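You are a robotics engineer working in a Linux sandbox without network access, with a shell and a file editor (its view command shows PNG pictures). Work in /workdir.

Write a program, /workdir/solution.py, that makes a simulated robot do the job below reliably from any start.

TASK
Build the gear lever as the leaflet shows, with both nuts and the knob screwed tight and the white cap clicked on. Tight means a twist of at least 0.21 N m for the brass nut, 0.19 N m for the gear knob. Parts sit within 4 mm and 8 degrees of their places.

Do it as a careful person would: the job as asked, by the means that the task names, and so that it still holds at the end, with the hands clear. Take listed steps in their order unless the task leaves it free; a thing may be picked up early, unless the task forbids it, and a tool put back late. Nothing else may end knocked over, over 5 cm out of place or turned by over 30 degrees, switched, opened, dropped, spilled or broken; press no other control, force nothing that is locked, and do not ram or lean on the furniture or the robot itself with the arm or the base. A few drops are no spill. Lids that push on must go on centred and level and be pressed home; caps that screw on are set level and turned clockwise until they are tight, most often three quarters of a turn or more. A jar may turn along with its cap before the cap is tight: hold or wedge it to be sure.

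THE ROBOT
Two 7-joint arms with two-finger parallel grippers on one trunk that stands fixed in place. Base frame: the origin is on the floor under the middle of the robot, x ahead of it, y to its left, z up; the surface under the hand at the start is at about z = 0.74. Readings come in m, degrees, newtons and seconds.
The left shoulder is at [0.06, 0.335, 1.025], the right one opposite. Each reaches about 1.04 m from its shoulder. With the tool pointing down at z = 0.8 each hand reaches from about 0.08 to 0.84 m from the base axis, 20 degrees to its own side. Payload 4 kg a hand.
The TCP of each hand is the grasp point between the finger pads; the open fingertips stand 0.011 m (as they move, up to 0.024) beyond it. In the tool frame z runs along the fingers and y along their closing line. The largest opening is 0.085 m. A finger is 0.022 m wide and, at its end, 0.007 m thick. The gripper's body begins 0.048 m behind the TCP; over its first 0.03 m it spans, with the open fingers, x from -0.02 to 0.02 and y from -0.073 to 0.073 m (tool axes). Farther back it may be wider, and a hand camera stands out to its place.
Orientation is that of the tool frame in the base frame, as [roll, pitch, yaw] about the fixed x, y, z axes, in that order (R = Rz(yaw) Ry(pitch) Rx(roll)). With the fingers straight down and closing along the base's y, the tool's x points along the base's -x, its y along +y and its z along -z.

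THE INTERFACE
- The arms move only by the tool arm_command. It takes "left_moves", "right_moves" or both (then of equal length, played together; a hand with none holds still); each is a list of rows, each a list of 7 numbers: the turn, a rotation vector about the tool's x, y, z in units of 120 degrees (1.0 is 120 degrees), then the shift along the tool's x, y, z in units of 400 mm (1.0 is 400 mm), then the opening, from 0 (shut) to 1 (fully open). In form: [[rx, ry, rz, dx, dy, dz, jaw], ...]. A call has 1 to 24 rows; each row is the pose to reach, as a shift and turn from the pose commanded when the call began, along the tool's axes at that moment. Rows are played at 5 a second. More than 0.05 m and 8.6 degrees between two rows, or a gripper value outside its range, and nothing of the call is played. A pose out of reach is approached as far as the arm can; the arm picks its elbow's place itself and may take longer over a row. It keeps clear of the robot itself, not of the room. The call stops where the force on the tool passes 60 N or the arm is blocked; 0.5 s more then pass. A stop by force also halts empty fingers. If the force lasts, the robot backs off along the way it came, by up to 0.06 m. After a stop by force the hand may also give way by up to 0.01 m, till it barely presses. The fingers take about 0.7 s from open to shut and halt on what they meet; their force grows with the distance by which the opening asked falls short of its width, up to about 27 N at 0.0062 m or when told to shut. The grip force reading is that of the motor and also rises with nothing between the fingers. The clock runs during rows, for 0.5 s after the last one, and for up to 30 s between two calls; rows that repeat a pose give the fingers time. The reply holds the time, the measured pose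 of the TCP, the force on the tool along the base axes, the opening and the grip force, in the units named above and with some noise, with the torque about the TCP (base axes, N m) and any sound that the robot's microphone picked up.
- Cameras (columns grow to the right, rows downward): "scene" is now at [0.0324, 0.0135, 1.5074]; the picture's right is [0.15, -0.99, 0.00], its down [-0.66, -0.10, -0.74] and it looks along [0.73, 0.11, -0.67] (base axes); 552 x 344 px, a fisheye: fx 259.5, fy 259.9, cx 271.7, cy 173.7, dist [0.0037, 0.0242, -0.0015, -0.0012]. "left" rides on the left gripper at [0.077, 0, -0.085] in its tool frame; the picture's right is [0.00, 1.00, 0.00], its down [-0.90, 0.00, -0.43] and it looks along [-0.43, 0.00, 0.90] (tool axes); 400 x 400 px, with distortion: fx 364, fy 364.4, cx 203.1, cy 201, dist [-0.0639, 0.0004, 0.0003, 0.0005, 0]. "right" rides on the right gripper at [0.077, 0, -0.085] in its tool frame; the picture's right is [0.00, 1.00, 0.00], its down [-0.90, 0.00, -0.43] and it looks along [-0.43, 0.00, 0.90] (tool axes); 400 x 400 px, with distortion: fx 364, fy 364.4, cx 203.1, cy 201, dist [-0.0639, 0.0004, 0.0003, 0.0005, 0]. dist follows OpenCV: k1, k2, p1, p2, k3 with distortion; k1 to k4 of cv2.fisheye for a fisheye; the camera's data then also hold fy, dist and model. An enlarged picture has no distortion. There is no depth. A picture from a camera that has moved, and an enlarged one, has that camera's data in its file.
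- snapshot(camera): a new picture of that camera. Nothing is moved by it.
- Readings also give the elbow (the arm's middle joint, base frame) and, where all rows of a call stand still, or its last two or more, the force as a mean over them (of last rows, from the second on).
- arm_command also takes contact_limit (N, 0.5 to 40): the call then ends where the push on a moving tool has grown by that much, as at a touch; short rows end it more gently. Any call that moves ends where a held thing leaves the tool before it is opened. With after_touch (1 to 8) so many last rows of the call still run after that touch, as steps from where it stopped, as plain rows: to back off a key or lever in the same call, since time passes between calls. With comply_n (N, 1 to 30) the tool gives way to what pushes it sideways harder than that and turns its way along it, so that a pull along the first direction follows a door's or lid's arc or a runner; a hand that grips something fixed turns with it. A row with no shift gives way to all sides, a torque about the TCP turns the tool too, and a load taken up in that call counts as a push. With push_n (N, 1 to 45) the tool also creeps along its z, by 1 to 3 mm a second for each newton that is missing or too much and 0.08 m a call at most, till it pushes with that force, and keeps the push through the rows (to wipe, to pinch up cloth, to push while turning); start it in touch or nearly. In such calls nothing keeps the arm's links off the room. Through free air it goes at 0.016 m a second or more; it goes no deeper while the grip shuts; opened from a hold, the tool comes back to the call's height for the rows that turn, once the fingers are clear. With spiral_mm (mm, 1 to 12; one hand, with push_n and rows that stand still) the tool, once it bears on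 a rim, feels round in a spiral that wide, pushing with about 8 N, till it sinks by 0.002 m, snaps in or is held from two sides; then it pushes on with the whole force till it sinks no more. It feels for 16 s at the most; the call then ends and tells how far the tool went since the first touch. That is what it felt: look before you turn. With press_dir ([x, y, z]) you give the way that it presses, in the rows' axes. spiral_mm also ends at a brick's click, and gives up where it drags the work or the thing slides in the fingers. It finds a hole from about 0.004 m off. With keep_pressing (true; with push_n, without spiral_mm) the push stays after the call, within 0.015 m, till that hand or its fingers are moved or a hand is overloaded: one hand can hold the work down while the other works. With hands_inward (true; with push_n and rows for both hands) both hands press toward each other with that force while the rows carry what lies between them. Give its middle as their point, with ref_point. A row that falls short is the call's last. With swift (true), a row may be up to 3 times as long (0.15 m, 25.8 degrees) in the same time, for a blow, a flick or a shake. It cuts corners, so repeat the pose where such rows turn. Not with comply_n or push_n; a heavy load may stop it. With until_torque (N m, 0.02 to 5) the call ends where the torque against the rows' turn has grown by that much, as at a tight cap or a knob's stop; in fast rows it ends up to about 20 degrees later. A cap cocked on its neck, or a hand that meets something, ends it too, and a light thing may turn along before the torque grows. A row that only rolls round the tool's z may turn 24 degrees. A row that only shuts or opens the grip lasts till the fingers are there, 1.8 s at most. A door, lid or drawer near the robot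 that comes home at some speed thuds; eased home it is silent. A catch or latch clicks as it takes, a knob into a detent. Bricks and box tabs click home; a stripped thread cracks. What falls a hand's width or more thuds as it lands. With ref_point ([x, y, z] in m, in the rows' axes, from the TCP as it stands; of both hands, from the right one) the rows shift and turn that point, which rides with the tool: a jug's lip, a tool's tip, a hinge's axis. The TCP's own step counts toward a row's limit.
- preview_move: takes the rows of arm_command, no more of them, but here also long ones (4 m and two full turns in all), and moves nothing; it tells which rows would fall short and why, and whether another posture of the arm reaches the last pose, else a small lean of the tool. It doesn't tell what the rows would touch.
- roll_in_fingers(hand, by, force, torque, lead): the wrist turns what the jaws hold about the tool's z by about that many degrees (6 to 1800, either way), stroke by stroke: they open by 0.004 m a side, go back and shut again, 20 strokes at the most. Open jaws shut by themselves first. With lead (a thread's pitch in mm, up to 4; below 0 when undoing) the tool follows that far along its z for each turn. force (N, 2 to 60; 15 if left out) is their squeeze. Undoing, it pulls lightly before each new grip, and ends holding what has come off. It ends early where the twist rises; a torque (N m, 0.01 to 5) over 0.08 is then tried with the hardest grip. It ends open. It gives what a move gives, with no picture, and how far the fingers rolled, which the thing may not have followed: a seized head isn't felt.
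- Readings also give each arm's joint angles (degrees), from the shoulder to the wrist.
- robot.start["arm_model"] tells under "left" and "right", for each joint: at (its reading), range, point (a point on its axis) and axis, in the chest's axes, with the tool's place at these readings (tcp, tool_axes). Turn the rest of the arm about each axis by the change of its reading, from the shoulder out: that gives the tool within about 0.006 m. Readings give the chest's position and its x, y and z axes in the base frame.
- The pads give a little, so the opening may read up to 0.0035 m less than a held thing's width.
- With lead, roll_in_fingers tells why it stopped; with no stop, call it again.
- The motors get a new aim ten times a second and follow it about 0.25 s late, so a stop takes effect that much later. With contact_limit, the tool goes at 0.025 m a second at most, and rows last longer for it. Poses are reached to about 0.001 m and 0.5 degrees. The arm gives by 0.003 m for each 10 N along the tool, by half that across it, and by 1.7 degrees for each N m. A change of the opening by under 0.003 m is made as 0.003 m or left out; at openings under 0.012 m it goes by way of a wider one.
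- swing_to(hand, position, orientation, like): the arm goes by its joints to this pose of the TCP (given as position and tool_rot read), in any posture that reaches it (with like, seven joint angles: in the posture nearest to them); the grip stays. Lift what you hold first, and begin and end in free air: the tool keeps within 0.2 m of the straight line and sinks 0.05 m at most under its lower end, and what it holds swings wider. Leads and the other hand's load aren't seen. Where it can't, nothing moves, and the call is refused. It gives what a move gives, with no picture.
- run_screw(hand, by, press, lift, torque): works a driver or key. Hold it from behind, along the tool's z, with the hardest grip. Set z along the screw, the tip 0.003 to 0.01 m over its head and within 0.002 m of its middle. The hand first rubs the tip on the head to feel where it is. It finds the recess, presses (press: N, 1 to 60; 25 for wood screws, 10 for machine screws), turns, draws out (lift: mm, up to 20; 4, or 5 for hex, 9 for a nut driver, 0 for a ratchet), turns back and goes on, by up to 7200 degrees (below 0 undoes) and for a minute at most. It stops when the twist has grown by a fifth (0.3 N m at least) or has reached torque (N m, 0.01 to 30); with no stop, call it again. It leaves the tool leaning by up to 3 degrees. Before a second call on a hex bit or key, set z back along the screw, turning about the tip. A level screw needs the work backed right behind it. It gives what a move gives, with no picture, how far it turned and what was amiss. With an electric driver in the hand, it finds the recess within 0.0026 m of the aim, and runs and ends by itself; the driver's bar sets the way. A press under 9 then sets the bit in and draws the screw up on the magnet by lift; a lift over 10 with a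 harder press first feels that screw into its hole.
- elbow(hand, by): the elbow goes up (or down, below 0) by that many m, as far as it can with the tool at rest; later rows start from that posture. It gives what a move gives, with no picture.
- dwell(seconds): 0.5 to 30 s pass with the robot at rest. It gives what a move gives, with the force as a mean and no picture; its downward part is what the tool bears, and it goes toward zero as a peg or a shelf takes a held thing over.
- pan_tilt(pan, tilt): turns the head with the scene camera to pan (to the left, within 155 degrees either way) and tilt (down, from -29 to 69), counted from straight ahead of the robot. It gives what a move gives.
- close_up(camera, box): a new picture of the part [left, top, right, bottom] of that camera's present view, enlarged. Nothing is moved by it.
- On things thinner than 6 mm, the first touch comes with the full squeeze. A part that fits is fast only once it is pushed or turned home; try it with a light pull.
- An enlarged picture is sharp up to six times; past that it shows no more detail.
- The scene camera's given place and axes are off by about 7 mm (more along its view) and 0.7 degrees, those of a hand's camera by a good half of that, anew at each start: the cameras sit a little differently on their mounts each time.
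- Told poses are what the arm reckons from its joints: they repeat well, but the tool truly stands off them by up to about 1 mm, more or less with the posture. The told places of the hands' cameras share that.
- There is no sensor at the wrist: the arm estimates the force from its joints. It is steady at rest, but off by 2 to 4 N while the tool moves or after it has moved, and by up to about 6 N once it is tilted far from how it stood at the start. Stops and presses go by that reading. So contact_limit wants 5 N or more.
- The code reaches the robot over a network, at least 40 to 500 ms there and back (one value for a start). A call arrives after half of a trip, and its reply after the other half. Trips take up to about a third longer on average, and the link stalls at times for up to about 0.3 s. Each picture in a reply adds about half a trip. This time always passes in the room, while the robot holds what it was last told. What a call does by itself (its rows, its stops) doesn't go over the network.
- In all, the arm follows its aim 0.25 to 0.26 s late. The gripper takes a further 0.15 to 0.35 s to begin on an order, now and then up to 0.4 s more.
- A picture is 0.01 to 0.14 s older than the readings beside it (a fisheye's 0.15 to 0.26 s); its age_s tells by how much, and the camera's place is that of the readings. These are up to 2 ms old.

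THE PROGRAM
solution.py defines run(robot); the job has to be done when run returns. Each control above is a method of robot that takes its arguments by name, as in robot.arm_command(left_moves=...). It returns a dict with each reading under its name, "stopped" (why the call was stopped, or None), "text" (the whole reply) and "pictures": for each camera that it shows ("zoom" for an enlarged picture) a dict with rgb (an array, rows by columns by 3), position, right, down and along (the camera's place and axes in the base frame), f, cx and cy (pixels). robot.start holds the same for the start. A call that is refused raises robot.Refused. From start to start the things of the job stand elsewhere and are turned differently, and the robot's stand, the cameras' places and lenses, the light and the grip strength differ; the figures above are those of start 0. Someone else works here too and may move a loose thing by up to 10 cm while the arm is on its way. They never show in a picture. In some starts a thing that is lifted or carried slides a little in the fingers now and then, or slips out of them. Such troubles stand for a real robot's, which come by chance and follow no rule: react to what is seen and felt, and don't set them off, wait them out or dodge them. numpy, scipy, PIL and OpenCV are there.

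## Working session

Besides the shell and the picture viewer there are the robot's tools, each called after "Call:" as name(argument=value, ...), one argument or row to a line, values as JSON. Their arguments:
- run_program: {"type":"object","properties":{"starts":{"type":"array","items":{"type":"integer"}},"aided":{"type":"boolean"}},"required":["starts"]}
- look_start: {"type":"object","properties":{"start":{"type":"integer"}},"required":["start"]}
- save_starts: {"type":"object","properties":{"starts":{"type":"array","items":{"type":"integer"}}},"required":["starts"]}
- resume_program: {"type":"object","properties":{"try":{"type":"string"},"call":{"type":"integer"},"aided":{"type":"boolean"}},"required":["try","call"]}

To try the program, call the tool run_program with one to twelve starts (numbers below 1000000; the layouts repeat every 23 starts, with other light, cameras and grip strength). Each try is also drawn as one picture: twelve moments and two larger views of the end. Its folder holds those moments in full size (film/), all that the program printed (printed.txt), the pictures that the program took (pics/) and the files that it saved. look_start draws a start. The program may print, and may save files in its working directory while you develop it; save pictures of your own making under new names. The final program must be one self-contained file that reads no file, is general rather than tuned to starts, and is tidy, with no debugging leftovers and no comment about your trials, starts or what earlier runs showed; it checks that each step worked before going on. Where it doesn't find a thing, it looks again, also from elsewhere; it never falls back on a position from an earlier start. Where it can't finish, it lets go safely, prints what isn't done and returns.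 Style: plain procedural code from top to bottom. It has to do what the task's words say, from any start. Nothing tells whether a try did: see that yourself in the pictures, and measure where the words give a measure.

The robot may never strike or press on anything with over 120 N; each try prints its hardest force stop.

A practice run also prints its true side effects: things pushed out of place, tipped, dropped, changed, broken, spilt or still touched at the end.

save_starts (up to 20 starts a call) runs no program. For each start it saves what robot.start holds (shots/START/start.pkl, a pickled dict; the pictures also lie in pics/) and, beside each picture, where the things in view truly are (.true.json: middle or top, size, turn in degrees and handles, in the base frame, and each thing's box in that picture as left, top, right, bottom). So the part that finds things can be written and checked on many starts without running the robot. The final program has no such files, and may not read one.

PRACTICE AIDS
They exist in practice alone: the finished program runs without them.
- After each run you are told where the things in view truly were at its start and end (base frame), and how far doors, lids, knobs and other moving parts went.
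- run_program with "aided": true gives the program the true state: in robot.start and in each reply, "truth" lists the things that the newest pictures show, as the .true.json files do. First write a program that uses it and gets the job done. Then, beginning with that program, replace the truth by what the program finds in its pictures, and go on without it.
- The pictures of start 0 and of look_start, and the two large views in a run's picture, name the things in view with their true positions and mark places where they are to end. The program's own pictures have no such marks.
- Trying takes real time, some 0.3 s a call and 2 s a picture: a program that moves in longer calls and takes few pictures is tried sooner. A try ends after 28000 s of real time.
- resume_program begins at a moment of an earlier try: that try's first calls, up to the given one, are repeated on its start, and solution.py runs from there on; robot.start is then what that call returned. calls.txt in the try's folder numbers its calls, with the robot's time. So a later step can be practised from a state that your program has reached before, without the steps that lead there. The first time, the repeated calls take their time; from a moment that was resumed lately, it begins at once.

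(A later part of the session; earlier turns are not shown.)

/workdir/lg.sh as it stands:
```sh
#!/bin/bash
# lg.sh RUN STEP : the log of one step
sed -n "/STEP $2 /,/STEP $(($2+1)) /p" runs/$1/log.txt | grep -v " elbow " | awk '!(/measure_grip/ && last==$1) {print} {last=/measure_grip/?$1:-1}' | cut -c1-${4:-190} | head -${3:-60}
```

```bash
cd /workdir && ./lg.sh 027_start19 1 50 200
```

```text
 102  172 STEP 1 lever cpu 135
 110  185   fit11 refind lever 0.60 3 views at [713 403 762] moved [-1 0 -2] tilt 95.0
 110  185  take left lever slant 105 lean 10 tip 71.0 clearance 9
 114  194   fit12 take lever 0.64 moved [-0.1 0.4 -0.0] [ 0.  -0.1 -0.1] tilt 95.1
 116  197   feel short 0.0 dz -0.9
 117  198   took lever w 11.5 24.2 [-0.9, -1.0, 0.4]
 120  200   fit13 measure_grip lever 0.63 moved [0.7 0.8 -0.0] [-0.  -0.   0.6] tilt 95.1
 120  200  seating left 351.3
 120  200  hand_over
 125  212   fit16 measure_grip lever 0.68 moved [0.6 -1.5 0.0] [ 0.   0.1 -0.1] tilt 30.0
 125  212  take right lever slant 75 lean 77 tip 90.7 clearance 7
 128  215   fit19 take lever 0.48 moved [0.1 -0.0 -0.5] [1.1 1.5 0.1] tilt 30.3
 133  222   feel short 0.0 dz -0.4
 134  223   took lever w 12.0 24.7 [0.7, -1.6, -2.9]
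 138  226   fit20 measure_grip lever 0.52 moved [1.3 -0.1 0.1] [ 0.  -0.2  0. ] tilt 30.3
 138  226  seating right 234.0
 138  226  hand_over
 143  235   fit23 measure_grip lever 0.58 moved [-0.1 -0.0 -0.1] [-0.   0.2 -0.1] tilt 29.9
 143  235  take left lever slant 105 lean 76 tip 71.0 clearance 7
 146  238   fit26 take lever 0.62 moved [-0.4 -0.3 1.6] [ 0.7 -0.4  0.5] tilt 29.8
 151  245   feel short 0.0 dz 0.1
 152  246   took lever w 11.5 24.0 [-0.6, 1.5, -0.6]
 156  249   fit27 measure_grip lever 0.57 moved [-0.1 0.2 -0.0] [0.  0.1 0.1] tilt 29.9
 156  249  seating left 352.0
 156  249  hand_over
 160  255   fit30 measure_grip lever 0.59 moved [-0.2 0.2 -0.0] [0.  0.1 0. ] tilt 30.1
 160  255  take right lever slant 75 lean 77 tip 90.7 clearance 7
 163  258   fit33 take lever 0.65 moved [0.9 -1.5 0.3] [ 0.  -0.1 -0.3] tilt 30.4
 168  264   feel short 0.0 dz 0.3
 169  266   took lever w 12.0 24.4 [-1.8, -1.8, -3.2]
 173  269   fit34 measure_grip lever 0.56 moved [-0.1 -0.6 0.0] [-0.  -0.2  0.4] tilt 29.8
 173  269  seating right 334.4
 173  269  hand_over
 177  274   fit37 measure_grip lever 0.62 moved [0.1 -0.2 0.0] [ 0.  -0.1 -0. ] tilt 30.0
 177  274  take left lever slant 105 lean 76 tip 71.0 clearance 7
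 180  278   fit40 take lever 0.66 moved [-0.5 -0.5 1.6] [ 0.3 -0.   0.2] tilt 30.1
 182  282   feel short 0.0 dz -0.1
 183  283   took lever w 11.5 25.1 [-1.9, 0.7, -0.4]
 187  286   fit41 measure_grip lever 0.60 moved [0.2 0.4 -0.0] [ 0.  -0.1  0. ] tilt 30.2
 187  286  seating left 352.1
 187  286  hand_over
 191  292   fit44 measure_grip lever 0.60 moved [-0.2 0.2 0.0] [-0.   0.1  0. ] tilt 30.1
 191  292  take right lever slant 75 lean 77 tip 90.7 clearance 7
 194  295   fit47 take lever 0.64 moved [0.8 -1.4 0.2] [-0.3 -0.4 -0.2] tilt 30.2
 199  301   feel short 0.0 dz 0.2
 200  303   took lever w 12.0 24.2 [-1.7, -3.1, -2.6]
 204  306   fit48 measure_grip lever 0.55 moved [0.1 -0.2 0.0] [-0.  -0.1  0.3] tilt 30.0
 204  306  seating right 332.6
 204  306  hand_over
 208  311   fit51 measure_grip lever 0.59 moved [0.4 -0.3 0.0] [ 0. -0. -0.] tilt 29.7
```

```bash
cd /workdir && cat src/e_room.py && cat src/a_base.py && cat /tmp/tg.py
```

```text
# ---------------------------------------------------------------- room for the gripper

MAP_CORNER = np.array([0.1, -1.0])
MAP_CELLS = (1050, 2000)
# The left arm: its shoulder, the lengths of upper arm, forearm and hand, and the joints' ranges. The right one mirrors it.
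SHOULDER = np.array([0.06, 0.335, 1.025])
LINKS = (0.4207, 0.3143, 0.3095)
RANGES = np.array([175, 126, 175, 145, 175, 117, 175])


def gripper_points(opening):
    """Points on the gripper's skin in the tool frame, closest together on the fingers."""
    key = 'gripper', round(opening * 2000)
    if key not in S:
        points = []
        for i, (middle, half, spacing) in enumerate(zip(*gripper_boxes(opening), (4, 5, 7, 9, 10, 15, 12, 20, 30))):
            cube = np.stack(np.meshgrid(*[np.linspace(-1, 1, int(2000 * h / spacing) + 2) for h in half]), -1).reshape(-1, 3)
            skin = middle + half * cube[np.abs(cube).max(1) == 1]
            points += [skin, skin * [1, -1, 1]] if i < 4 else [skin]
        S[key] = np.concatenate(points).astype(np.float32)
    return S[key]


def hand_points(hand):
    """Points on a gripper as it stands and on what it holds, in its tool frame."""
    points = gripper_points(max(S['opening'][hand], width(hand)))[::3]
    if hand in S['held']:
        name, grip = S['held'][hand]
        points = np.r_[points, carried(grip, skin_of(SHAPES[name])[::5])]
    return points


def map_cells(points):
    return tuple(np.clip((points[..., k] - MAP_CORNER[k]) * 1000, 0, MAP_CELLS[k] - 1).astype(np.int32) for k in (0, 1))


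def right_wall():
    """The y of the wall beyond the shirts, which lie next to the right board; till that is found, it is taken to be near."""
    return min([pose[1, 3] for name, pose in S['fixtures'].items() if 'board' in name] + [-0.2]) - 0.46


def relief(without=None, hand=None):
    """A map, in cells of 1 mm, of how high the known things stand: all but one part, and with one hand."""
    things = [*S['fixtures'].items(), *(part for part in S['parts'] if part is not without)]
    points = [carried(pose, np.r_[solid['skin'], solid['edges'][:, 0]] + solid['at']) for name, pose in things for solid in SHAPES[name]]
    points = np.concatenate(points + [carried(tool(hand), hand_points(hand)) if hand else np.zeros((0, 3))])
    heights = np.full(MAP_CELLS, TABLE, np.float32)
    np.maximum.at(heights, map_cells(points), points[:, 2].astype(np.float32))
    behind = S['fixtures']['leaflet'][0, 3] + 0.16 if 'leaflet' in S['fixtures'] else 0.95
    row, column = map_cells(np.array([behind, right_wall()]))
    heights[row:], heights[:, :column] = 2.0, 2.0
    return cv2.morphologyEx(heights, cv2.MORPH_CLOSE, np.ones((5, 5)))


def padded(heights, margin):
    """The map with everything wider by margin (mm) and a little higher; narrower if it is below zero."""
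    brush = cv2.getStructuringElement(cv2.MORPH_ELLIPSE if margin < 6 else cv2.MORPH_RECT, (2 * abs(margin) + 1,) * 2)
    return (cv2.dilate if margin > 0 else cv2.erode)(heights, brush) + np.float32(margin / 1000 if margin > 6 else min(margin, 3) / 2000)


def intrusion(heights, poses, points):
    """For each tool pose: how far it would have to rise for these points to clear the map."""
    poses = np.asarray(poses, np.float32)
    world = points.astype(np.float32) @ poses[:, :3, :3].transpose(0, 2, 1) + poses[:, None, :3, 3]
    return (heights[map_cells(world)] - world[..., 2]).max(1)


def gap_to_gripper(opening, poses, points):
    """For each tool pose, given in another gripper's frame: how far these points stay from that gripper."""
    poses = np.asarray(poses, np.float32)
    x, y, z = np.moveaxis(points @ poses[:, :3, :3].transpose(0, 2, 1) + poses[:, None, :3, 3], 2, 0)
    gap = np.full(len(poses), np.inf)
    for m, h in zip(*np.float32(gripper_boxes(opening))):
        outside = np.maximum(np.maximum(abs(x - m[0]) - h[0], abs(abs(y) - m[1]) - h[1]), abs(z - m[2]) - h[2])
        gap = np.minimum(gap, outside.min(1))
    return gap


def postures(hand, poses):
    """For each tool pose: how awkward it is for the arm (over 100: out of reach), and the arm's joint angles.

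    The arm picks its elbow's place itself, so a pose has to suit it with the elbow in, up and out."""
    upper, fore, _ = LINKS
    mirror = np.array([1.0, SIDE[hand], 1.0])
    x, z, position = (np.asarray(poses)[:, None, :3, k] * mirror for k in (0, 2, 3))
    reach = position - LINKS[2] * z - SHOULDER
    span = np.linalg.norm(reach, axis=-1, keepdims=True)
    along = reach / span
    above = unit(UP - along * along[..., 2:])
    swivel = np.radians([[-10.0], [8.0], [30.0]])
    foot = np.clip((upper ** 2 - fore ** 2 + span ** 2) / (2 * span), -upper, upper)
    elbow = foot * along + np.sqrt(upper ** 2 - foot ** 2) * (np.cos(swivel) * above + np.sin(swivel) * np.cross(above, along))
    ex, ey, ez = np.eye(3)
    angles = []
    for link in (unit(elbow), unit(reach - elbow), z + 0 * elbow):
        a = np.arctan2((link * ey).sum(-1), (link * ex).sum(-1))[..., None]
        b = np.arccos(np.clip((link * ez).sum(-1), -1, 1))[..., None]
        ex, ey = np.cos(a) * ex + np.sin(a) * ey, np.cos(a) * ey - np.sin(a) * ex
        ex, ez = np.cos(b) * ex - np.sin(b) * ez, link
        angles += [a, b]
    angles = np.degrees(np.concatenate(angles + [np.arctan2(-(x * ey).sum(-1), -(x * ex).sum(-1))[..., None]], -1))
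    slack = ([150, 120, 150, 140, 140, 114, 162] - np.abs(angles[:, 1])).min(1)
    bend, span = angles[..., 5].min(1), span[:, 0, 0]
    to_wall = SIDE[hand] * (SHOULDER[1] + elbow[:, 2, 1]) - right_wall()
    to_trunk = np.linalg.norm((SHOULDER + reach)[:, 0, :2], axis=1)
    strain = np.array([1 - slack / 25, (35 - bend) / 12, (span - 0.68) / 0.023, (0.15 - to_wall) / 0.04, (0.4 - to_trunk) / 0.05])
    beyond = (slack < 0) | (bend < 16) | (span > 0.726) | (span < 0.3) | (to_wall < 0.08) | (to_trunk < 0.31)
    return (np.clip(strain, 0, 2) ** 2).sum(0) + 100 * beyond, angles[:, 1] * [-1, 1, 1, 1, 1, 1, 1]


def chain(angles):
    """For rows of joint angles of a left arm: the joints' axes, and a point on each of them, the TCP last."""
    ex, ey, ez = np.eye(3)[:, None] + np.zeros((len(angles), 3))
    angles = np.radians(angles * [-1, 1, 1, 1, 1, 1, 1]).T[..., None]
    axes, points = [-ez], [SHOULDER + 0 * ez]
    for length, a, b in zip(LINKS, angles[0::2], angles[1::2]):
        ex, ey = np.cos(a) * ex + np.sin(a) * ey, np.cos(a) * ey - np.sin(a) * ex
        ex, ez = np.cos(b) * ex - np.sin(b) * ez, np.cos(b) * ez + np.sin(b) * ex
        axes += [ey, ez]
        points += [points[-1], points[-1] + length * ez]
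    return np.stack(axes, 1), np.stack(points, 1)


def tool_poses(hand, angles):
    """The tool's pose for rows of joint angles."""
    axes, points = (v * [1, SIDE[hand], 1] for v in chain(angles))
    z, hinge, roll = axes[:, 6], SIDE[hand] * axes[:, 5], SIDE[hand] * np.radians(angles[:, 6:])
    y = np.sin(roll) * np.cross(hinge, z) - np.cos(roll) * hinge
    poses = np.tile(np.eye(4), (len(angles), 1, 1))
    poses[:, :3] = np.stack([np.cross(y, z), y, z, points[:, 6]], 2)
    return poses


def elbow_sag(points):
    """For the joints' points of chain: by how many degrees the elbow has rolled from the top of its circle, and how far (m) it is below that."""
    along = unit(points[:, 4] - SHOULDER)
    spoke = points[:, 2] - SHOULDER
    spoke = spoke - along * (spoke * along).sum(1, keepdims=True)
    top = unit(UP - along * along[:, 2:]) * np.linalg.norm(spoke, axis=1, keepdims=True)
    return np.degrees(np.arccos(np.clip((unit(spoke) * unit(top)).sum(1), -1, 1))), (top - spoke)[:, 2]


def arm_gap(hand, points):
    """For the joints' points of chain: how far (m) the axes of this arm stay from those of the other, up to the grippers."""
    corners = np.r_[points, chain(joints(OTHER[hand])[None])[1] * [1, -1, 1]][:, ::2]
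    runs = np.diff(corners, axis=1) * [[1], [1], [0.6]]
    beads = (corners[:, :3, None] + np.linspace(0, 1, 9)[:, None] * runs[:, :, None]).reshape(len(corners), -1, 3)
    return np.linalg.norm(beads[:-1, :, None] - beads[-1], axis=3).min((1, 2))


def joint_strain(hand, ways):
    """How awkward each list of tool poses is for the arm, which follows it with the least motion of its joints."""
    rows = max(map(len, ways))
    poses = np.array([[tool(hand)] + way + way[-1:] * (rows - len(way)) for way in ways])
    turns = poses[:, 1:, :3, :3] @ poses[:, :-1, :3, :3].transpose(0, 1, 3, 2)
    moves = np.c_[np.diff(poses[..., :3, 3], axis=1), Rotation.from_matrix(turns.reshape(-1, 3, 3)).as_rotvec().reshape(len(ways), rows, 3)]
    moves *= [1, SIDE[hand], 1, SIDE[hand], 1, SIDE[hand]]
    angles, strain = np.tile(joints(hand), (len(ways), 1)), np.zeros(len(ways))
    for i in range(rows):
        change = 0.0
        for _ in range(2):
            axes, points = chain(angles + change / 2)
            J = np.c_[np.cross(axes, points[:, -1:] - points), axes]
            change = np.degrees(J @ np.linalg.solve(J.transpose(0, 2, 1) @ J + 1e-5 * np.eye(6), moves[:, i, :, None]))[..., 0]
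        angles = angles + change
        trouble = [1 - (RANGES - np.abs(angles)).min(1) / 8, (22 - np.abs(angles[:, 5])) / 8, (12 - angles[:, 3]) / 4, (elbow_sag(points)[0] - 35) / 12,
                   (right_wall() + 0.14 - SIDE[hand] * points[:, 2, 1]) / 0.02, (0.33 - np.hypot(*points[:, 4, :2].T)) / 0.03,
                   np.abs(change).max(1) / 12 - 1, (0.16 - arm_gap(hand, points)) / 0.015]
        strain += (np.clip(trouble, 0, 5) ** 2).sum(0) * (i < np.array([len(way) + 3 for way in ways]))
    return strain
"""Builds the gear lever of the leaflet with two arms and their hand cameras.

Every thing has a shape model. It is found by matching that shape's contours with picture edges,
gripped where a box model of the gripper has room, measured again in the hand, set in its place by
touch, and then checked by sight. Poses are 4 x 4 matrices in m; shapes are written in mm.
A step that goes wrong raises RuntimeError and is begun anew from a fresh look.
"""
from collections import namedtuple
from contextlib import suppress

import cv2
import numpy as np
from scipy.spatial.transform import Rotation

UP = np.array([0.0, 0.0, 1.0])
TABLE = 0.74
SIDE = {'left': 1.0, 'right': -1.0}
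OTHER = {'left': 'right', 'right': 'left'}
FULL_OPENING = 0.085
# A hand's camera in its tool frame.
LENS = np.array([[0, -0.9026, -0.4305, 0.077], [1, 0, 0, 0], [0, -0.4305, 0.9026, -0.085], [0, 0, 0, 1]])

# What is known so far: the last readings, the cameras' calibration, where things are, what is held.
S = {}
# The solids of every thing. Those of the housing grow by each part that is built in.
SHAPES = {}


# ---------------------------------------------------------------- poses

def unit(v):
    return v / np.maximum(np.linalg.norm(v, axis=-1, keepdims=True), 1e-12)


def shift(x, y=None, z=None):
    T = np.eye(4)
    T[:3, 3] = x if y is None else (x, y, z)
    return T


def turn(axis, degrees=1.0):
    """A turn about 'x', 'y', 'z' or a vector, whose length multiplies the angle."""
    vector = np.eye(3)['xyz'.index(axis)] if isinstance(axis, str) else np.asarray(axis, float)
    T = np.eye(4)
    T[:3, :3] = Rotation.from_rotvec(vector * degrees, degrees=True).as_matrix()
    return T


def turn_vector(T):
    return Rotation.from_matrix(T[:3, :3]).as_rotvec(degrees=True)


def placed(T, position):
    """The same attitude at another position."""
    return shift(position - T[:3, 3]) @ T


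def inverse(T):
    return np.linalg.inv(T)


def carried(T, points):
    return points @ T[:3, :3].T + T[:3, 3]


def swing(a, b):
    """The shortest turn from one unit vector to another, as a vector in degrees."""
    axis = np.cross(a, b)
    if np.linalg.norm(axis) < 1e-9:
        axis = 1e-9 * np.cross(a, [0.6, 0.48, 0.64])
    return unit(axis) * np.degrees(np.arctan2(np.linalg.norm(axis), a @ b))


def lean(axis):
    """Degrees between unit vectors and the vertical."""
    return np.degrees(np.arccos(np.clip(axis[..., 2], -1, 1)))


def heading(T):
    return np.degrees(np.arctan2(T[1, 0], T[0, 0]))


def tool_down(yaw, tilt=0.0):
    """Fingers down with the camera toward the azimuth yaw; a positive tilt lifts the camera."""
    return turn('z', yaw) @ turn('y', -tilt) @ turn('x', 180)
import sys; sys.path.insert(0,'/workdir')
from dbg import *
import re
def setpose(h,T,j=None):
    S['now'][h+'_position']=T[:3,3]; S['now'][h+'_tool_rot']=Rotation.from_matrix(T[:3,:3]).as_euler('xyz',degrees=True); S['now'][h+'_joint angles']=postures(h,[T])[1][0] if j is None else j; S['now'][h+'_width']=0.012
def fake_reach(hand,goal,tol=np.inf):
    tr,P=route(hand,goal); OUT.append('t%.0f'%tr)
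    if tr>tol: raise RuntimeError
    setpose(hand,goal); OUT[-1]+='/g%.0f'%(arm_gap(hand,chain(joints(hand)[None])[1])[0]*1000)
main.reach_for=fake_reach; main.look=lambda h,t,s: OUT.append('V%.0f,%.0f'%(np.degrees(np.arctan2(*((tool(h)@LENS)[1::-1,3]-t[1::-1])))-heading(S['fixtures']['housing'])%180,lean(unit((tool(h)@LENS)[:3,3]-t))))
for run in sorted(glob.glob('runs/02[4-9]*')):
    ns=re.findall(r'fit(\d+) sight_tang lever',open(run+'/log.txt').read())
    for n in ns[::2][:2]:
        D=pickle.load(open(run+'/fits/%03d.pkl'%int(n),'rb')); St=pickle.load(open(run+'/state1.pkl','rb'))
        S.update(fixtures=St['fixtures']|{'housing':D['housing']},parts=[p for p in St['parts'] if p[0]!='lever'],now={},opening={'left':0.085,'right':0.085},mount=D['mount'])
        v=D['views'][0]; helper=v['hand']; hand=OTHER[helper]; T=dict(zip(SIDE,[g[0] for g in v['grippers']])); pose=D['pose']
        setpose(hand,T[hand]); S['held']={hand:('lever',inverse(T[hand])@pose)}; S['opening'][hand]=0
        park_pose=shift(0.42,0.03+0.43*SIDE[helper],1.02)@tool_down(20*SIDE[helper]); setpose(helper,park_pose); OUT=[]
        housing=D['housing']; target=pose[:3,3]+UP*0.005
        across = heading(housing) + 90 + 180 * (abs((heading(housing) - toward_shoulder(helper, target) + 270) % 360 - 180) > 90)
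        sides = sorted((-55, 0, 55, -110, 110), key=lambda side: abs((across + side - toward_shoulder(helper, target) + 180) % 360 - 180))
        main.look_round(helper, target, 0.11, [sight_from(across + side, slant) for slant in (58, 45) for side in sides], 2)
        fake_reach(helper,park_pose)
        print(run[5:],helper,' '.join(OUT),flush=True)
```

```bash
cd /workdir && ./lg.sh 027_start16 11 90 200; ./lg.sh 027_start15 1 70 200 | grep -v measure_grip; ./lg.sh 027_start18 1 120 200 | grep -v measure_grip
```

```text
 720 1222 STEP 11 spring cpu 212
 728 1234   fit135 refind spring 0.46 3 views at [746 -186 748] moved [0 0 1] tilt 86.0
 739 1263   fit136 refind spring 0.45 6 views at [746 -186 749] moved [0 -0 1] tilt 88.0
 739 1263  take left spring slant 45 lean 43 tip 10.4 clearance 7
 743 1280   fit137 take spring 0.37 moved [-0.6 1.8 -0.6] [ 0.4  0.5 -0.4] tilt 88.5
 748 1287   feel short 0.0 dz -0.3
 751 1291 PRINT Trouble: the fingers missed the spring.
 760 1308   fit138 refind spring 0.29 3 views at [731 -206 754] moved [-15 -20 5] tilt 85.6
 770 1334   fit139 refind spring 0.19 6 views at [733 -221 749] moved [1 -15 -5] tilt 71.2
 780 1358   fit140 fallen spring 4 [('0.18', '[-117 -73 10]', 'tilt 39.6')]
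 786 1394     swing_to right {}  [] [500.1 -250.0 1039.9] [0.0, -1.9, -2.8]
 791 1402   fit141 refind spring 0.22 3 views at [788 -8 753] moved [0 -6 3] tilt 57.6
 803 1437   fit142 refind spring 0.24 6 views at [788 -15 753] moved [-0 -7 0] tilt 57.0
 803 1437  search
 845 1472 stock ['housing', 'second board', 'first board', 'tray', 'leaflet', 'shirts'] [('knob', '[744 -266 760]'), ('cap', '[662 -301 757]'), ('spring', '[779 -146 747]'), ('spring', '[536 295 759]'
 852 1504   fit143 refind spring 0.46 3 views at [779 -144 749] moved [0 2 1] tilt 89.3
 861 1531   fit144 refind spring 0.43 6 views at [779 -144 749] moved [0 -0 0] tilt 89.0
 871 1557   fit145 refind spring 0.19 3 views at [536 294 761] moved [-0 -1 1] tilt 18.8
 882 1574   fit146 refind spring 0.19 6 views at [536 294 762] moved [0 -1 1] tilt 19.2
 882 1574  take right spring slant 90 lean 15 tip 9.0 clearance 4
 886 1590   fit147 take spring 0.49 moved [-0.4 0.5 0.1] [0.  0.1 0.6] tilt 89.3
 891 1597   feel short 0.0 dz 1.5
 892 1598   took spring w 16.7 30.5 [-1.3, -1.4, -0.6]
 894 1599   fit148 measure_grip spring 0.50 moved [-0.1 -0.2 0.0] [-0.   0.   0.1] tilt 88.9
 894 1599  seating right 125.2
 894 1599  hand_over
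 897 1607   fit151 measure_grip spring 0.52 moved [-0.9 -0.2 0.0] [0.  0.  0.2] tilt 29.9
 897 1607  take left spring slant 0 lean 30 tip 0.0 clearance 7
 899 1611   fit154 take spring 0.67 moved [-1.1 2.4 1.5] [-0.  -0.1  0.1] tilt 30.0
 904 1618     arm_command left {'contact_limit': 10} stopped in row 7 (left hand): the force on the tool changed by as much as was asked (hand on the other arm); the commanded pose now lies on the row
 904 1618   feel short 12.0 dz 10.6
 906 1620 PRINT Trouble: the fingers missed the spring.
 908 1620   fit155 measure_grip spring 0.49 moved [-0.3 -0.3 0.0] [ 0. -0.  0.] tilt 30.3
 908 1620  seating right 125.0
 908 1620  hand_over
 911 1627   fit159 measure_grip spring 0.49 moved [-0.2 0.2 0.0] [-0.   0.  -0.4] tilt 29.7
 911 1627  take left spring slant 8 lean 29 tip 11.0 clearance 7
 913 1632   fit165 take spring 0.68 moved [-1.3 2.1 1.1] [-0.3 -0.3  0.1] tilt 30.0
 918 1638   feel short 0.0 dz 2.9
 921 1643 PRINT Trouble: the fingers missed the spring.
 923 1643   fit166 measure_grip spring 0.50 moved [-0.2 -0.3 0.0] [0.  0.  0.3] tilt 30.0
 923 1643  seating right 125.0
 923 1643  hand_over
 926 1650   fit170 measure_grip spring 0.50 moved [-0.1 0.1 0.0] [ 0.   0.  -0.5] tilt 29.9
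 926 1650  take left spring slant 8 lean 29 tip 11.0 clearance 7
 928 1653   fit173 take spring 0.68 moved [-1.6 2.5 1.4] [-0.1 -0.5  0.3] tilt 30.1
 933 1659   feel short 0.0 dz 3.3
 936 1664 PRINT Trouble: the fingers missed the spring.
 938 1664   fit174 measure_grip spring 0.50 moved [-0.1 -0.1 0.0] [ 0.  -0.   0.2] tilt 29.9
 938 1664  seating right 125.0
 938 1664  hand_over
 941 1670   fit177 measure_grip spring 0.51 moved [0.2 0.1 -0.0] [ 0.  -0.   0.3] tilt 29.9
 941 1670  take left spring slant 8 lean 29 tip 11.0 clearance 7
 943 1673   fit180 take spring 0.67 moved [-1.4 2.4 1.3] [-0.3 -0.1 -0. ] tilt 30.2
 948 1679   feel short 0.0 dz 3.0
 951 1683 PRINT Trouble: the fingers missed the spring.
 953 1684   fit181 measure_grip spring 0.47 moved [0.2 0.1 0.0] [-0.   0.  -0.1] tilt 30.1
 953 1684  seating right 125.0
 953 1684  hand_over
 953 1684 PRINT Trouble: there is no way to pass the spring on.
 955 1687   fit189 measure_grip spring 0.50 moved [0.4 0.1 0.0] [ 0.  -0.   0.3] tilt 30.2
 955 1687  seating right 125.0
 955 1687  hand_over
 955 1687 PRINT Trouble: there is no way to pass the spring on.
 957 1690   fit192 measure_grip spring 0.50 moved [0.0 -0.0 0.0] [-0. -0. -0.] tilt 30.2
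 957 1690  seating right 125.0
 957 1690  hand_over
 957 1690 PRINT Trouble: there is no way to pass the spring on.
 959 1693   fit195 measure_grip spring 0.49 moved [-0.1 0.0 0.0] [ 0.  -0.   0.3] tilt 30.2
 959 1693  seating right 125.6
 959 1693  hand_over
 962 1698   fit198 measure_grip spring 0.53 moved [-0.1 -0.1 -0.0] [ 0. -0.  0.] tilt 29.9
 962 1698  take left spring slant 8 lean 29 tip 9.0 clearance 7
 964 1702   fit201 take spring 0.66 moved [-1.3 2.8 1.6] [ 0.5 -0.   0.2] tilt 29.4
 968 1707   feel short 0.0 dz 4.1
 971 1711 PRINT Trouble: the fingers missed the spring.
 973 1712   fit202 measure_grip spring 0.53 moved [-0.0 -0.2 -0.0] [0.  0.  0.2] tilt 30.1
 973 1712  seating right 125.6
 973 1712  hand_over
 976 1717   fit205 measure_grip spring 0.54 moved [-0.3 0.0 -0.0] [ 0.  -0.   0.1] tilt 30.2
 976 1717  take left spring slant 8 lean 29 tip 11.0 clearance 7
 978 1721   fit208 take spring 0.69 moved [-1.2 2.8 1.6] [ 0.4 -0.1  0.2] tilt 29.7
 983 1727   feel short 0.0 dz 2.3
 986 1731 PRINT Trouble: the fingers missed the spring.
 987 1732 PRINT Given up, as it went wrong again and again. Not done: spring, knob, cap.
 988 1735  set_down
 990 1740   feel short 0.0 dz 0.7
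 993 1746 END cpu 316 MB 430
 101  173 STEP 1 lever cpu 137
 109  186   fit11 refind lever 0.60 3 views at [671 335 761] moved [-0 0 -1] tilt 95.2
 109  186  take left lever slant 105 lean 10 tip 71.0 clearance 9
 113  194   fit12 take lever 0.49 moved [-0.8 0.2 0.1] [ 0.  -0.2  0.2] tilt 95.0
 118  200   feel short 0.0 dz 0.4
 119  202   took lever w 11.6 22.6 [0.2, -0.4, -0.3]
 122  203  seating left 351.6
 122  203  hand_over
 126  210  take right lever slant 0 lean 30 tip 103.7 clearance 7
 129  214   fit19 take lever 0.55 moved [-0.8 -0.8 -0.1] [-0.2 -0.6  0.1] tilt 29.4
 134  221   feel short 0.0 dz 0.3
 135  222   took lever w 11.6 22.8 [0.5, -2.0, 2.1]
 139  225  seating right 6.8
 144  233   fit30 find_housing housing 0.63 moved [0.0 -1.1 0.0] [-0.  0.  0.] 
 156  260   fit31 sight_tang housing 0.49 moved [-0.6 0.2 1.0] [-0.   0.1 -0. ] 
 156  260   fit32 sight_tang lever 0.76 moved [0.9 -0.2 0.5] [ 0.4 -0.2 -0.2] tilt 0.5
 156  260   fit33 sight_tang lever 0.59 moved [0.5 0.2 0.9] [0.2 0.1 0.1] tilt 0.6
 156  260   tang at [-1.0 0.0 59.9] spin -75.3 axis [0.6 0.1] true spin 
 161  268   no views sight_tang
 161  268   no views sight_tang
 161  268   no views sight_tang
 161  268 PRINT Trouble: the tang does not show over its slot.
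 164  270  seating right 7.1
 171  288   fit43 find_housing housing 0.61 moved [-0.1 0.1 -0.0] [-0.  0.  0.] 
 183  315   fit44 sight_tang housing 0.51 moved [-0.3 0.4 0.1] [-0.1  0.2 -0. ] 
 183  315   fit45 sight_tang lever 0.69 moved [0.6 0.2 0.1] [-0.1 -0.2  0.1] tilt 0.3
 183  315   fit46 sight_tang lever 0.55 moved [0.2 0.3 0.3] [ 0.2 -0.  -0.1] tilt 0.1
 183  315   tang at [-0.3 0.8 60.7] spin -74.6 axis [-0.   0.3] true spin 
 187  323   no views sight_tang
 187  323   no views sight_tang
 187  323   no views sight_tang
 187  323 PRINT Trouble: the tang does not show over its slot.
 190  324  seating right 7.2
 198  346   fit55 find_housing housing 0.60 moved [0.3 0.2 0.1] [ 0.  0. -0.] 
 208  363   fit56 sight_tang housing 0.50 moved [-0.5 0.0 1.0] [0.  0.2 0.1] 
 208  363   fit57 sight_tang lever 0.71 moved [1.2 -0.3 1.2] [-0.  -0.4  0.1] tilt 0.3
 208  363   fit58 sight_tang lever 0.57 moved [0.3 -0.1 0.7] [-0.   0.1  0.3] tilt 0.2
 208  363   tang at [-0.8 1.3 58.5] spin -76.1 axis [0.2 0.2] true spin 
 217  392     swing_to left {}  [] [500.2 249.8 1039.7] [-0.5, -3.0, -3.7]
 223  407   fit59 sight_tang housing 0.47 moved [0.4 1.1 -0.1] [-0.1  0.1 -0.2] 
 223  407   fit60 sight_tang lever 0.56 moved [-0.5 -0.4 0.1] [-0.1 -0.1  0. ] tilt 0.2
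 223  407   fit61 sight_tang lever 0.42 moved [-0.1 0.1 -0.2] [-0.   0.1 -0.3] tilt 0.1
 223  407   tang at [0.2 -0.8 58.8] spin -178.8 axis [0.2 0.1] true spin 
 228  414   feel short 0.0 dz 1.4
 228  414   lowered True foot [0.2 -0.6 0.4] [-1.1, -1.4, 2.1]
 232  417   fit62 shows lever 0.55 moved [1.4 0.6 -2.2] [0.3 0.1 0.1] tilt 0.4
 232  417 STEP 2 blue seat cpu 160
 100  212 STEP 1 lever cpu 142
 108  231   fit11 refind lever 0.56 3 views at [724 207 826] moved [0 1 1] tilt 0.0
 108  231  take right lever slant 30 lean 30 tip 121.4 clearance 9
 112  244   fit12 take lever 0.54 moved [0.4 0.8 0.2] [-0.1  0.1 -0.1] tilt 0.2
 117  253   feel short 0.0 dz -0.3
 118  254   took lever w 11.5 21.1 [-0.1, -1.7, -2.3]
 121  256  seating right 12.7
 126  262   fit19 find_housing housing 0.58 moved [-0.2 -0.1 -0.1] [-0. -0.  0.] 
 138  293   fit20 sight_tang housing 0.46 moved [-0.4 -0.9 -1.2] [-0.  -0.1 -0.2] 
 138  293   fit21 sight_tang lever 0.54 moved [1.1 0.1 0.5] [ 0.1 -0.2 -0. ] tilt 0.2
 138  293   fit22 sight_tang lever 0.45 moved [0.3 -0.2 0.2] [-0.1 -0.1  0.4] tilt 0.3
 138  293   tang at [0.4 0.2 60.1] spin -17.8 axis [0.3 0.1] true spin 
 144  305   no views sight_tang
 144  305   no views sight_tang
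 144  305   no views sight_tang
 144  305 PRINT Trouble: the tang does not show over its slot.
 147  307  seating right 13.2
 155  325   fit30 find_housing housing 0.59 moved [-0.1 0.1 -0.1] [-0. -0.  0.] 
 167  358   fit31 sight_tang housing 0.46 moved [-0.3 -0.9 -1.6] [-0.1 -0.1 -0.2] 
 167  358   fit32 sight_tang lever 0.53 moved [1.3 0.0 0.9] [ 0.2 -0.1 -0.1] tilt 0.8
 167  358   fit33 sight_tang lever 0.44 moved [0.2 0.0 0.3] [-0.   0.   0.1] tilt 0.7
 167  358   tang at [0.2 1.1 59.5] spin -14.6 axis [ 0.1 -0.7] true spin 
 173  370   no views sight_tang
 173  370   no views sight_tang
 173  370   no views sight_tang
 173  370 PRINT Trouble: the tang does not show over its slot.
 176  371  seating right 12.9
 184  389   fit41 find_housing housing 0.59 moved [0.1 0.1 0.1] [ 0. -0. -0.] 
 196  422   fit42 sight_tang housing 0.45 moved [-0.3 -1.2 -1.5] [-0.1 -0.  -0.2] 
 196  422   fit43 sight_tang lever 0.52 moved [0.1 0.0 -1.0] [ 0.1 -0.1 -0. ] tilt 0.6
 196  422   fit44 sight_tang lever 0.44 moved [0.2 0.0 0.3] [-0.1 -0.   0. ] tilt 0.6
 196  422   tang at [2.0 0.8 61.0] spin -14.7 axis [-0.2 -0.4] true spin 
 202  434   no views sight_tang
 202  434   no views sight_tang
 202  434   no views sight_tang
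 202  434 PRINT Trouble: the tang does not show over its slot.
 205  436  seating right 12.9
 213  454   fit51 find_housing housing 0.59 moved [-0.0 -0.2 -0.0] [ 0. -0. -0.] 
 225  487   fit52 sight_tang housing 0.47 moved [-0.3 -0.9 -1.1] [-0.  -0.1 -0.2] 
 225  487   fit53 sight_tang lever 0.61 moved [0.8 -0.3 -0.9] [-0.  -0.1  0. ] tilt 0.3
 225  487   fit54 sight_tang lever 0.47 moved [0.1 0.1 0.2] [ 0.  0. -0.] tilt 0.3
 225  487   tang at [1.5 -1.3 60.4] spin -15.6 axis [0.1 0.4] true spin 
 231  499   no views sight_tang
 231  499   no views sight_tang
 231  499   no views sight_tang
 231  499 PRINT Trouble: the tang does not show over its slot.
 234  501  seating right 12.9
 238  516     arm_command right {} stopped in row 7 (right hand): the held thing left the tool; the commanded pose is now the measured one ['heard: thud'] [498.9 -292.0 994.1] [-0.3, -0.8, 0.4]
 238  516   ARRIVE the right hand was stopped: stopped in row 7 (right hand): t ['reach_for', 'travel', 'put_in', 'fit_part', 'build_in'] miss [-110 -82 -95] [ -8. -15.  56.] from [-31.2  10.9 -24.  1
        -24.43600932,  60.63791286,  88.73801259]]))
 238  516 PRINT Trouble: the right hand was stopped: stopped in row 7 (right hand): the held thing left the tool; the commanded pose is now the measured one.
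 249  542   fit58 shows lever 0.12 moved [-0.5 -0.5 0.6] [-0.1  0.5 -0. ] tilt 0.5
 257  561   fit59 fallen lever 4 [('0.41', '[-103 89 44]', 'tilt 125.4')]
 265  588   fit60 refind lever 0.58 3 views at [637 -282 758] moved [10 -30 -25] tilt 100.1
 265  588  take right lever slant 105 lean 5 tip 71.0 clearance 9
 268  595   fit61 take lever 0.55 moved [-0.3 0.2 -0.0] [-0.   0.   0.2] tilt 100.1
 273  603   feel short 0.0 dz -0.5
 274  605   took lever w 12.0 20.7 [0.9, 1.1, -0.2]
 277  606  seating right 347.9
 277  606  hand_over
 280  614  take left lever slant 75 lean 77 tip 90.7 clearance 7
 283  618   fit68 take lever 0.46 moved [-0.3 0.5 1.6] [ 0.1 -0.3  0.7] tilt 30.9
 288  627   feel short 0.0 dz 0.1
 289  628   took lever w 12.0 21.2 [0.1, 2.5, -0.5]
 293  632  seating left 333.0
 293  632  hand_over
 298  642  take right lever slant 0 lean 0 tip 113.1 clearance 7
 301  648   fit75 take lever 0.53 moved [0.1 0.9 -0.0] [0.2 1.1 0. ] tilt 0.8
 306  656   feel short 0.0 dz -0.3
 307  658   took lever w 12.0 20.8 [-1.7, -1.7, -0.1]
 311  662  seating right 0.2
 316  670   fit82 find_housing housing 0.59 moved [-0.0 0.2 0.0] [0. 0. 0.] 
 325  688   fit83 sight_tang housing 0.52 moved [-0.9 1.6 -1.4] [-0.   0.2 -0.1] 
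 325  688   fit84 sight_tang lever 0.71 moved [0.3 -0.6 0.2] [-0.4  0.1  0.2] tilt 0.8
 325  688   fit85 sight_tang lever 0.55 moved [0.1 -0.5 0.6] [ 0.1 -0.3  0.1] tilt 0.6
 325  688   tang at [-0.9 1.3 59.6] spin 2.7 axis [ 0.3 -0.5] true spin 
 328  694   feel short 0.0 dz 0.2
 328  694   lowered True foot [0.1 -0.5 -0.8] [1.7, -1.3, 0.8]
 332  698   fit86 shows lever 0.62 moved [1.4 -0.3 -2.6] [ 0.1 -0.6 -0. ] tilt 0.7
 332  698 STEP 2 blue seat cpu 195
```

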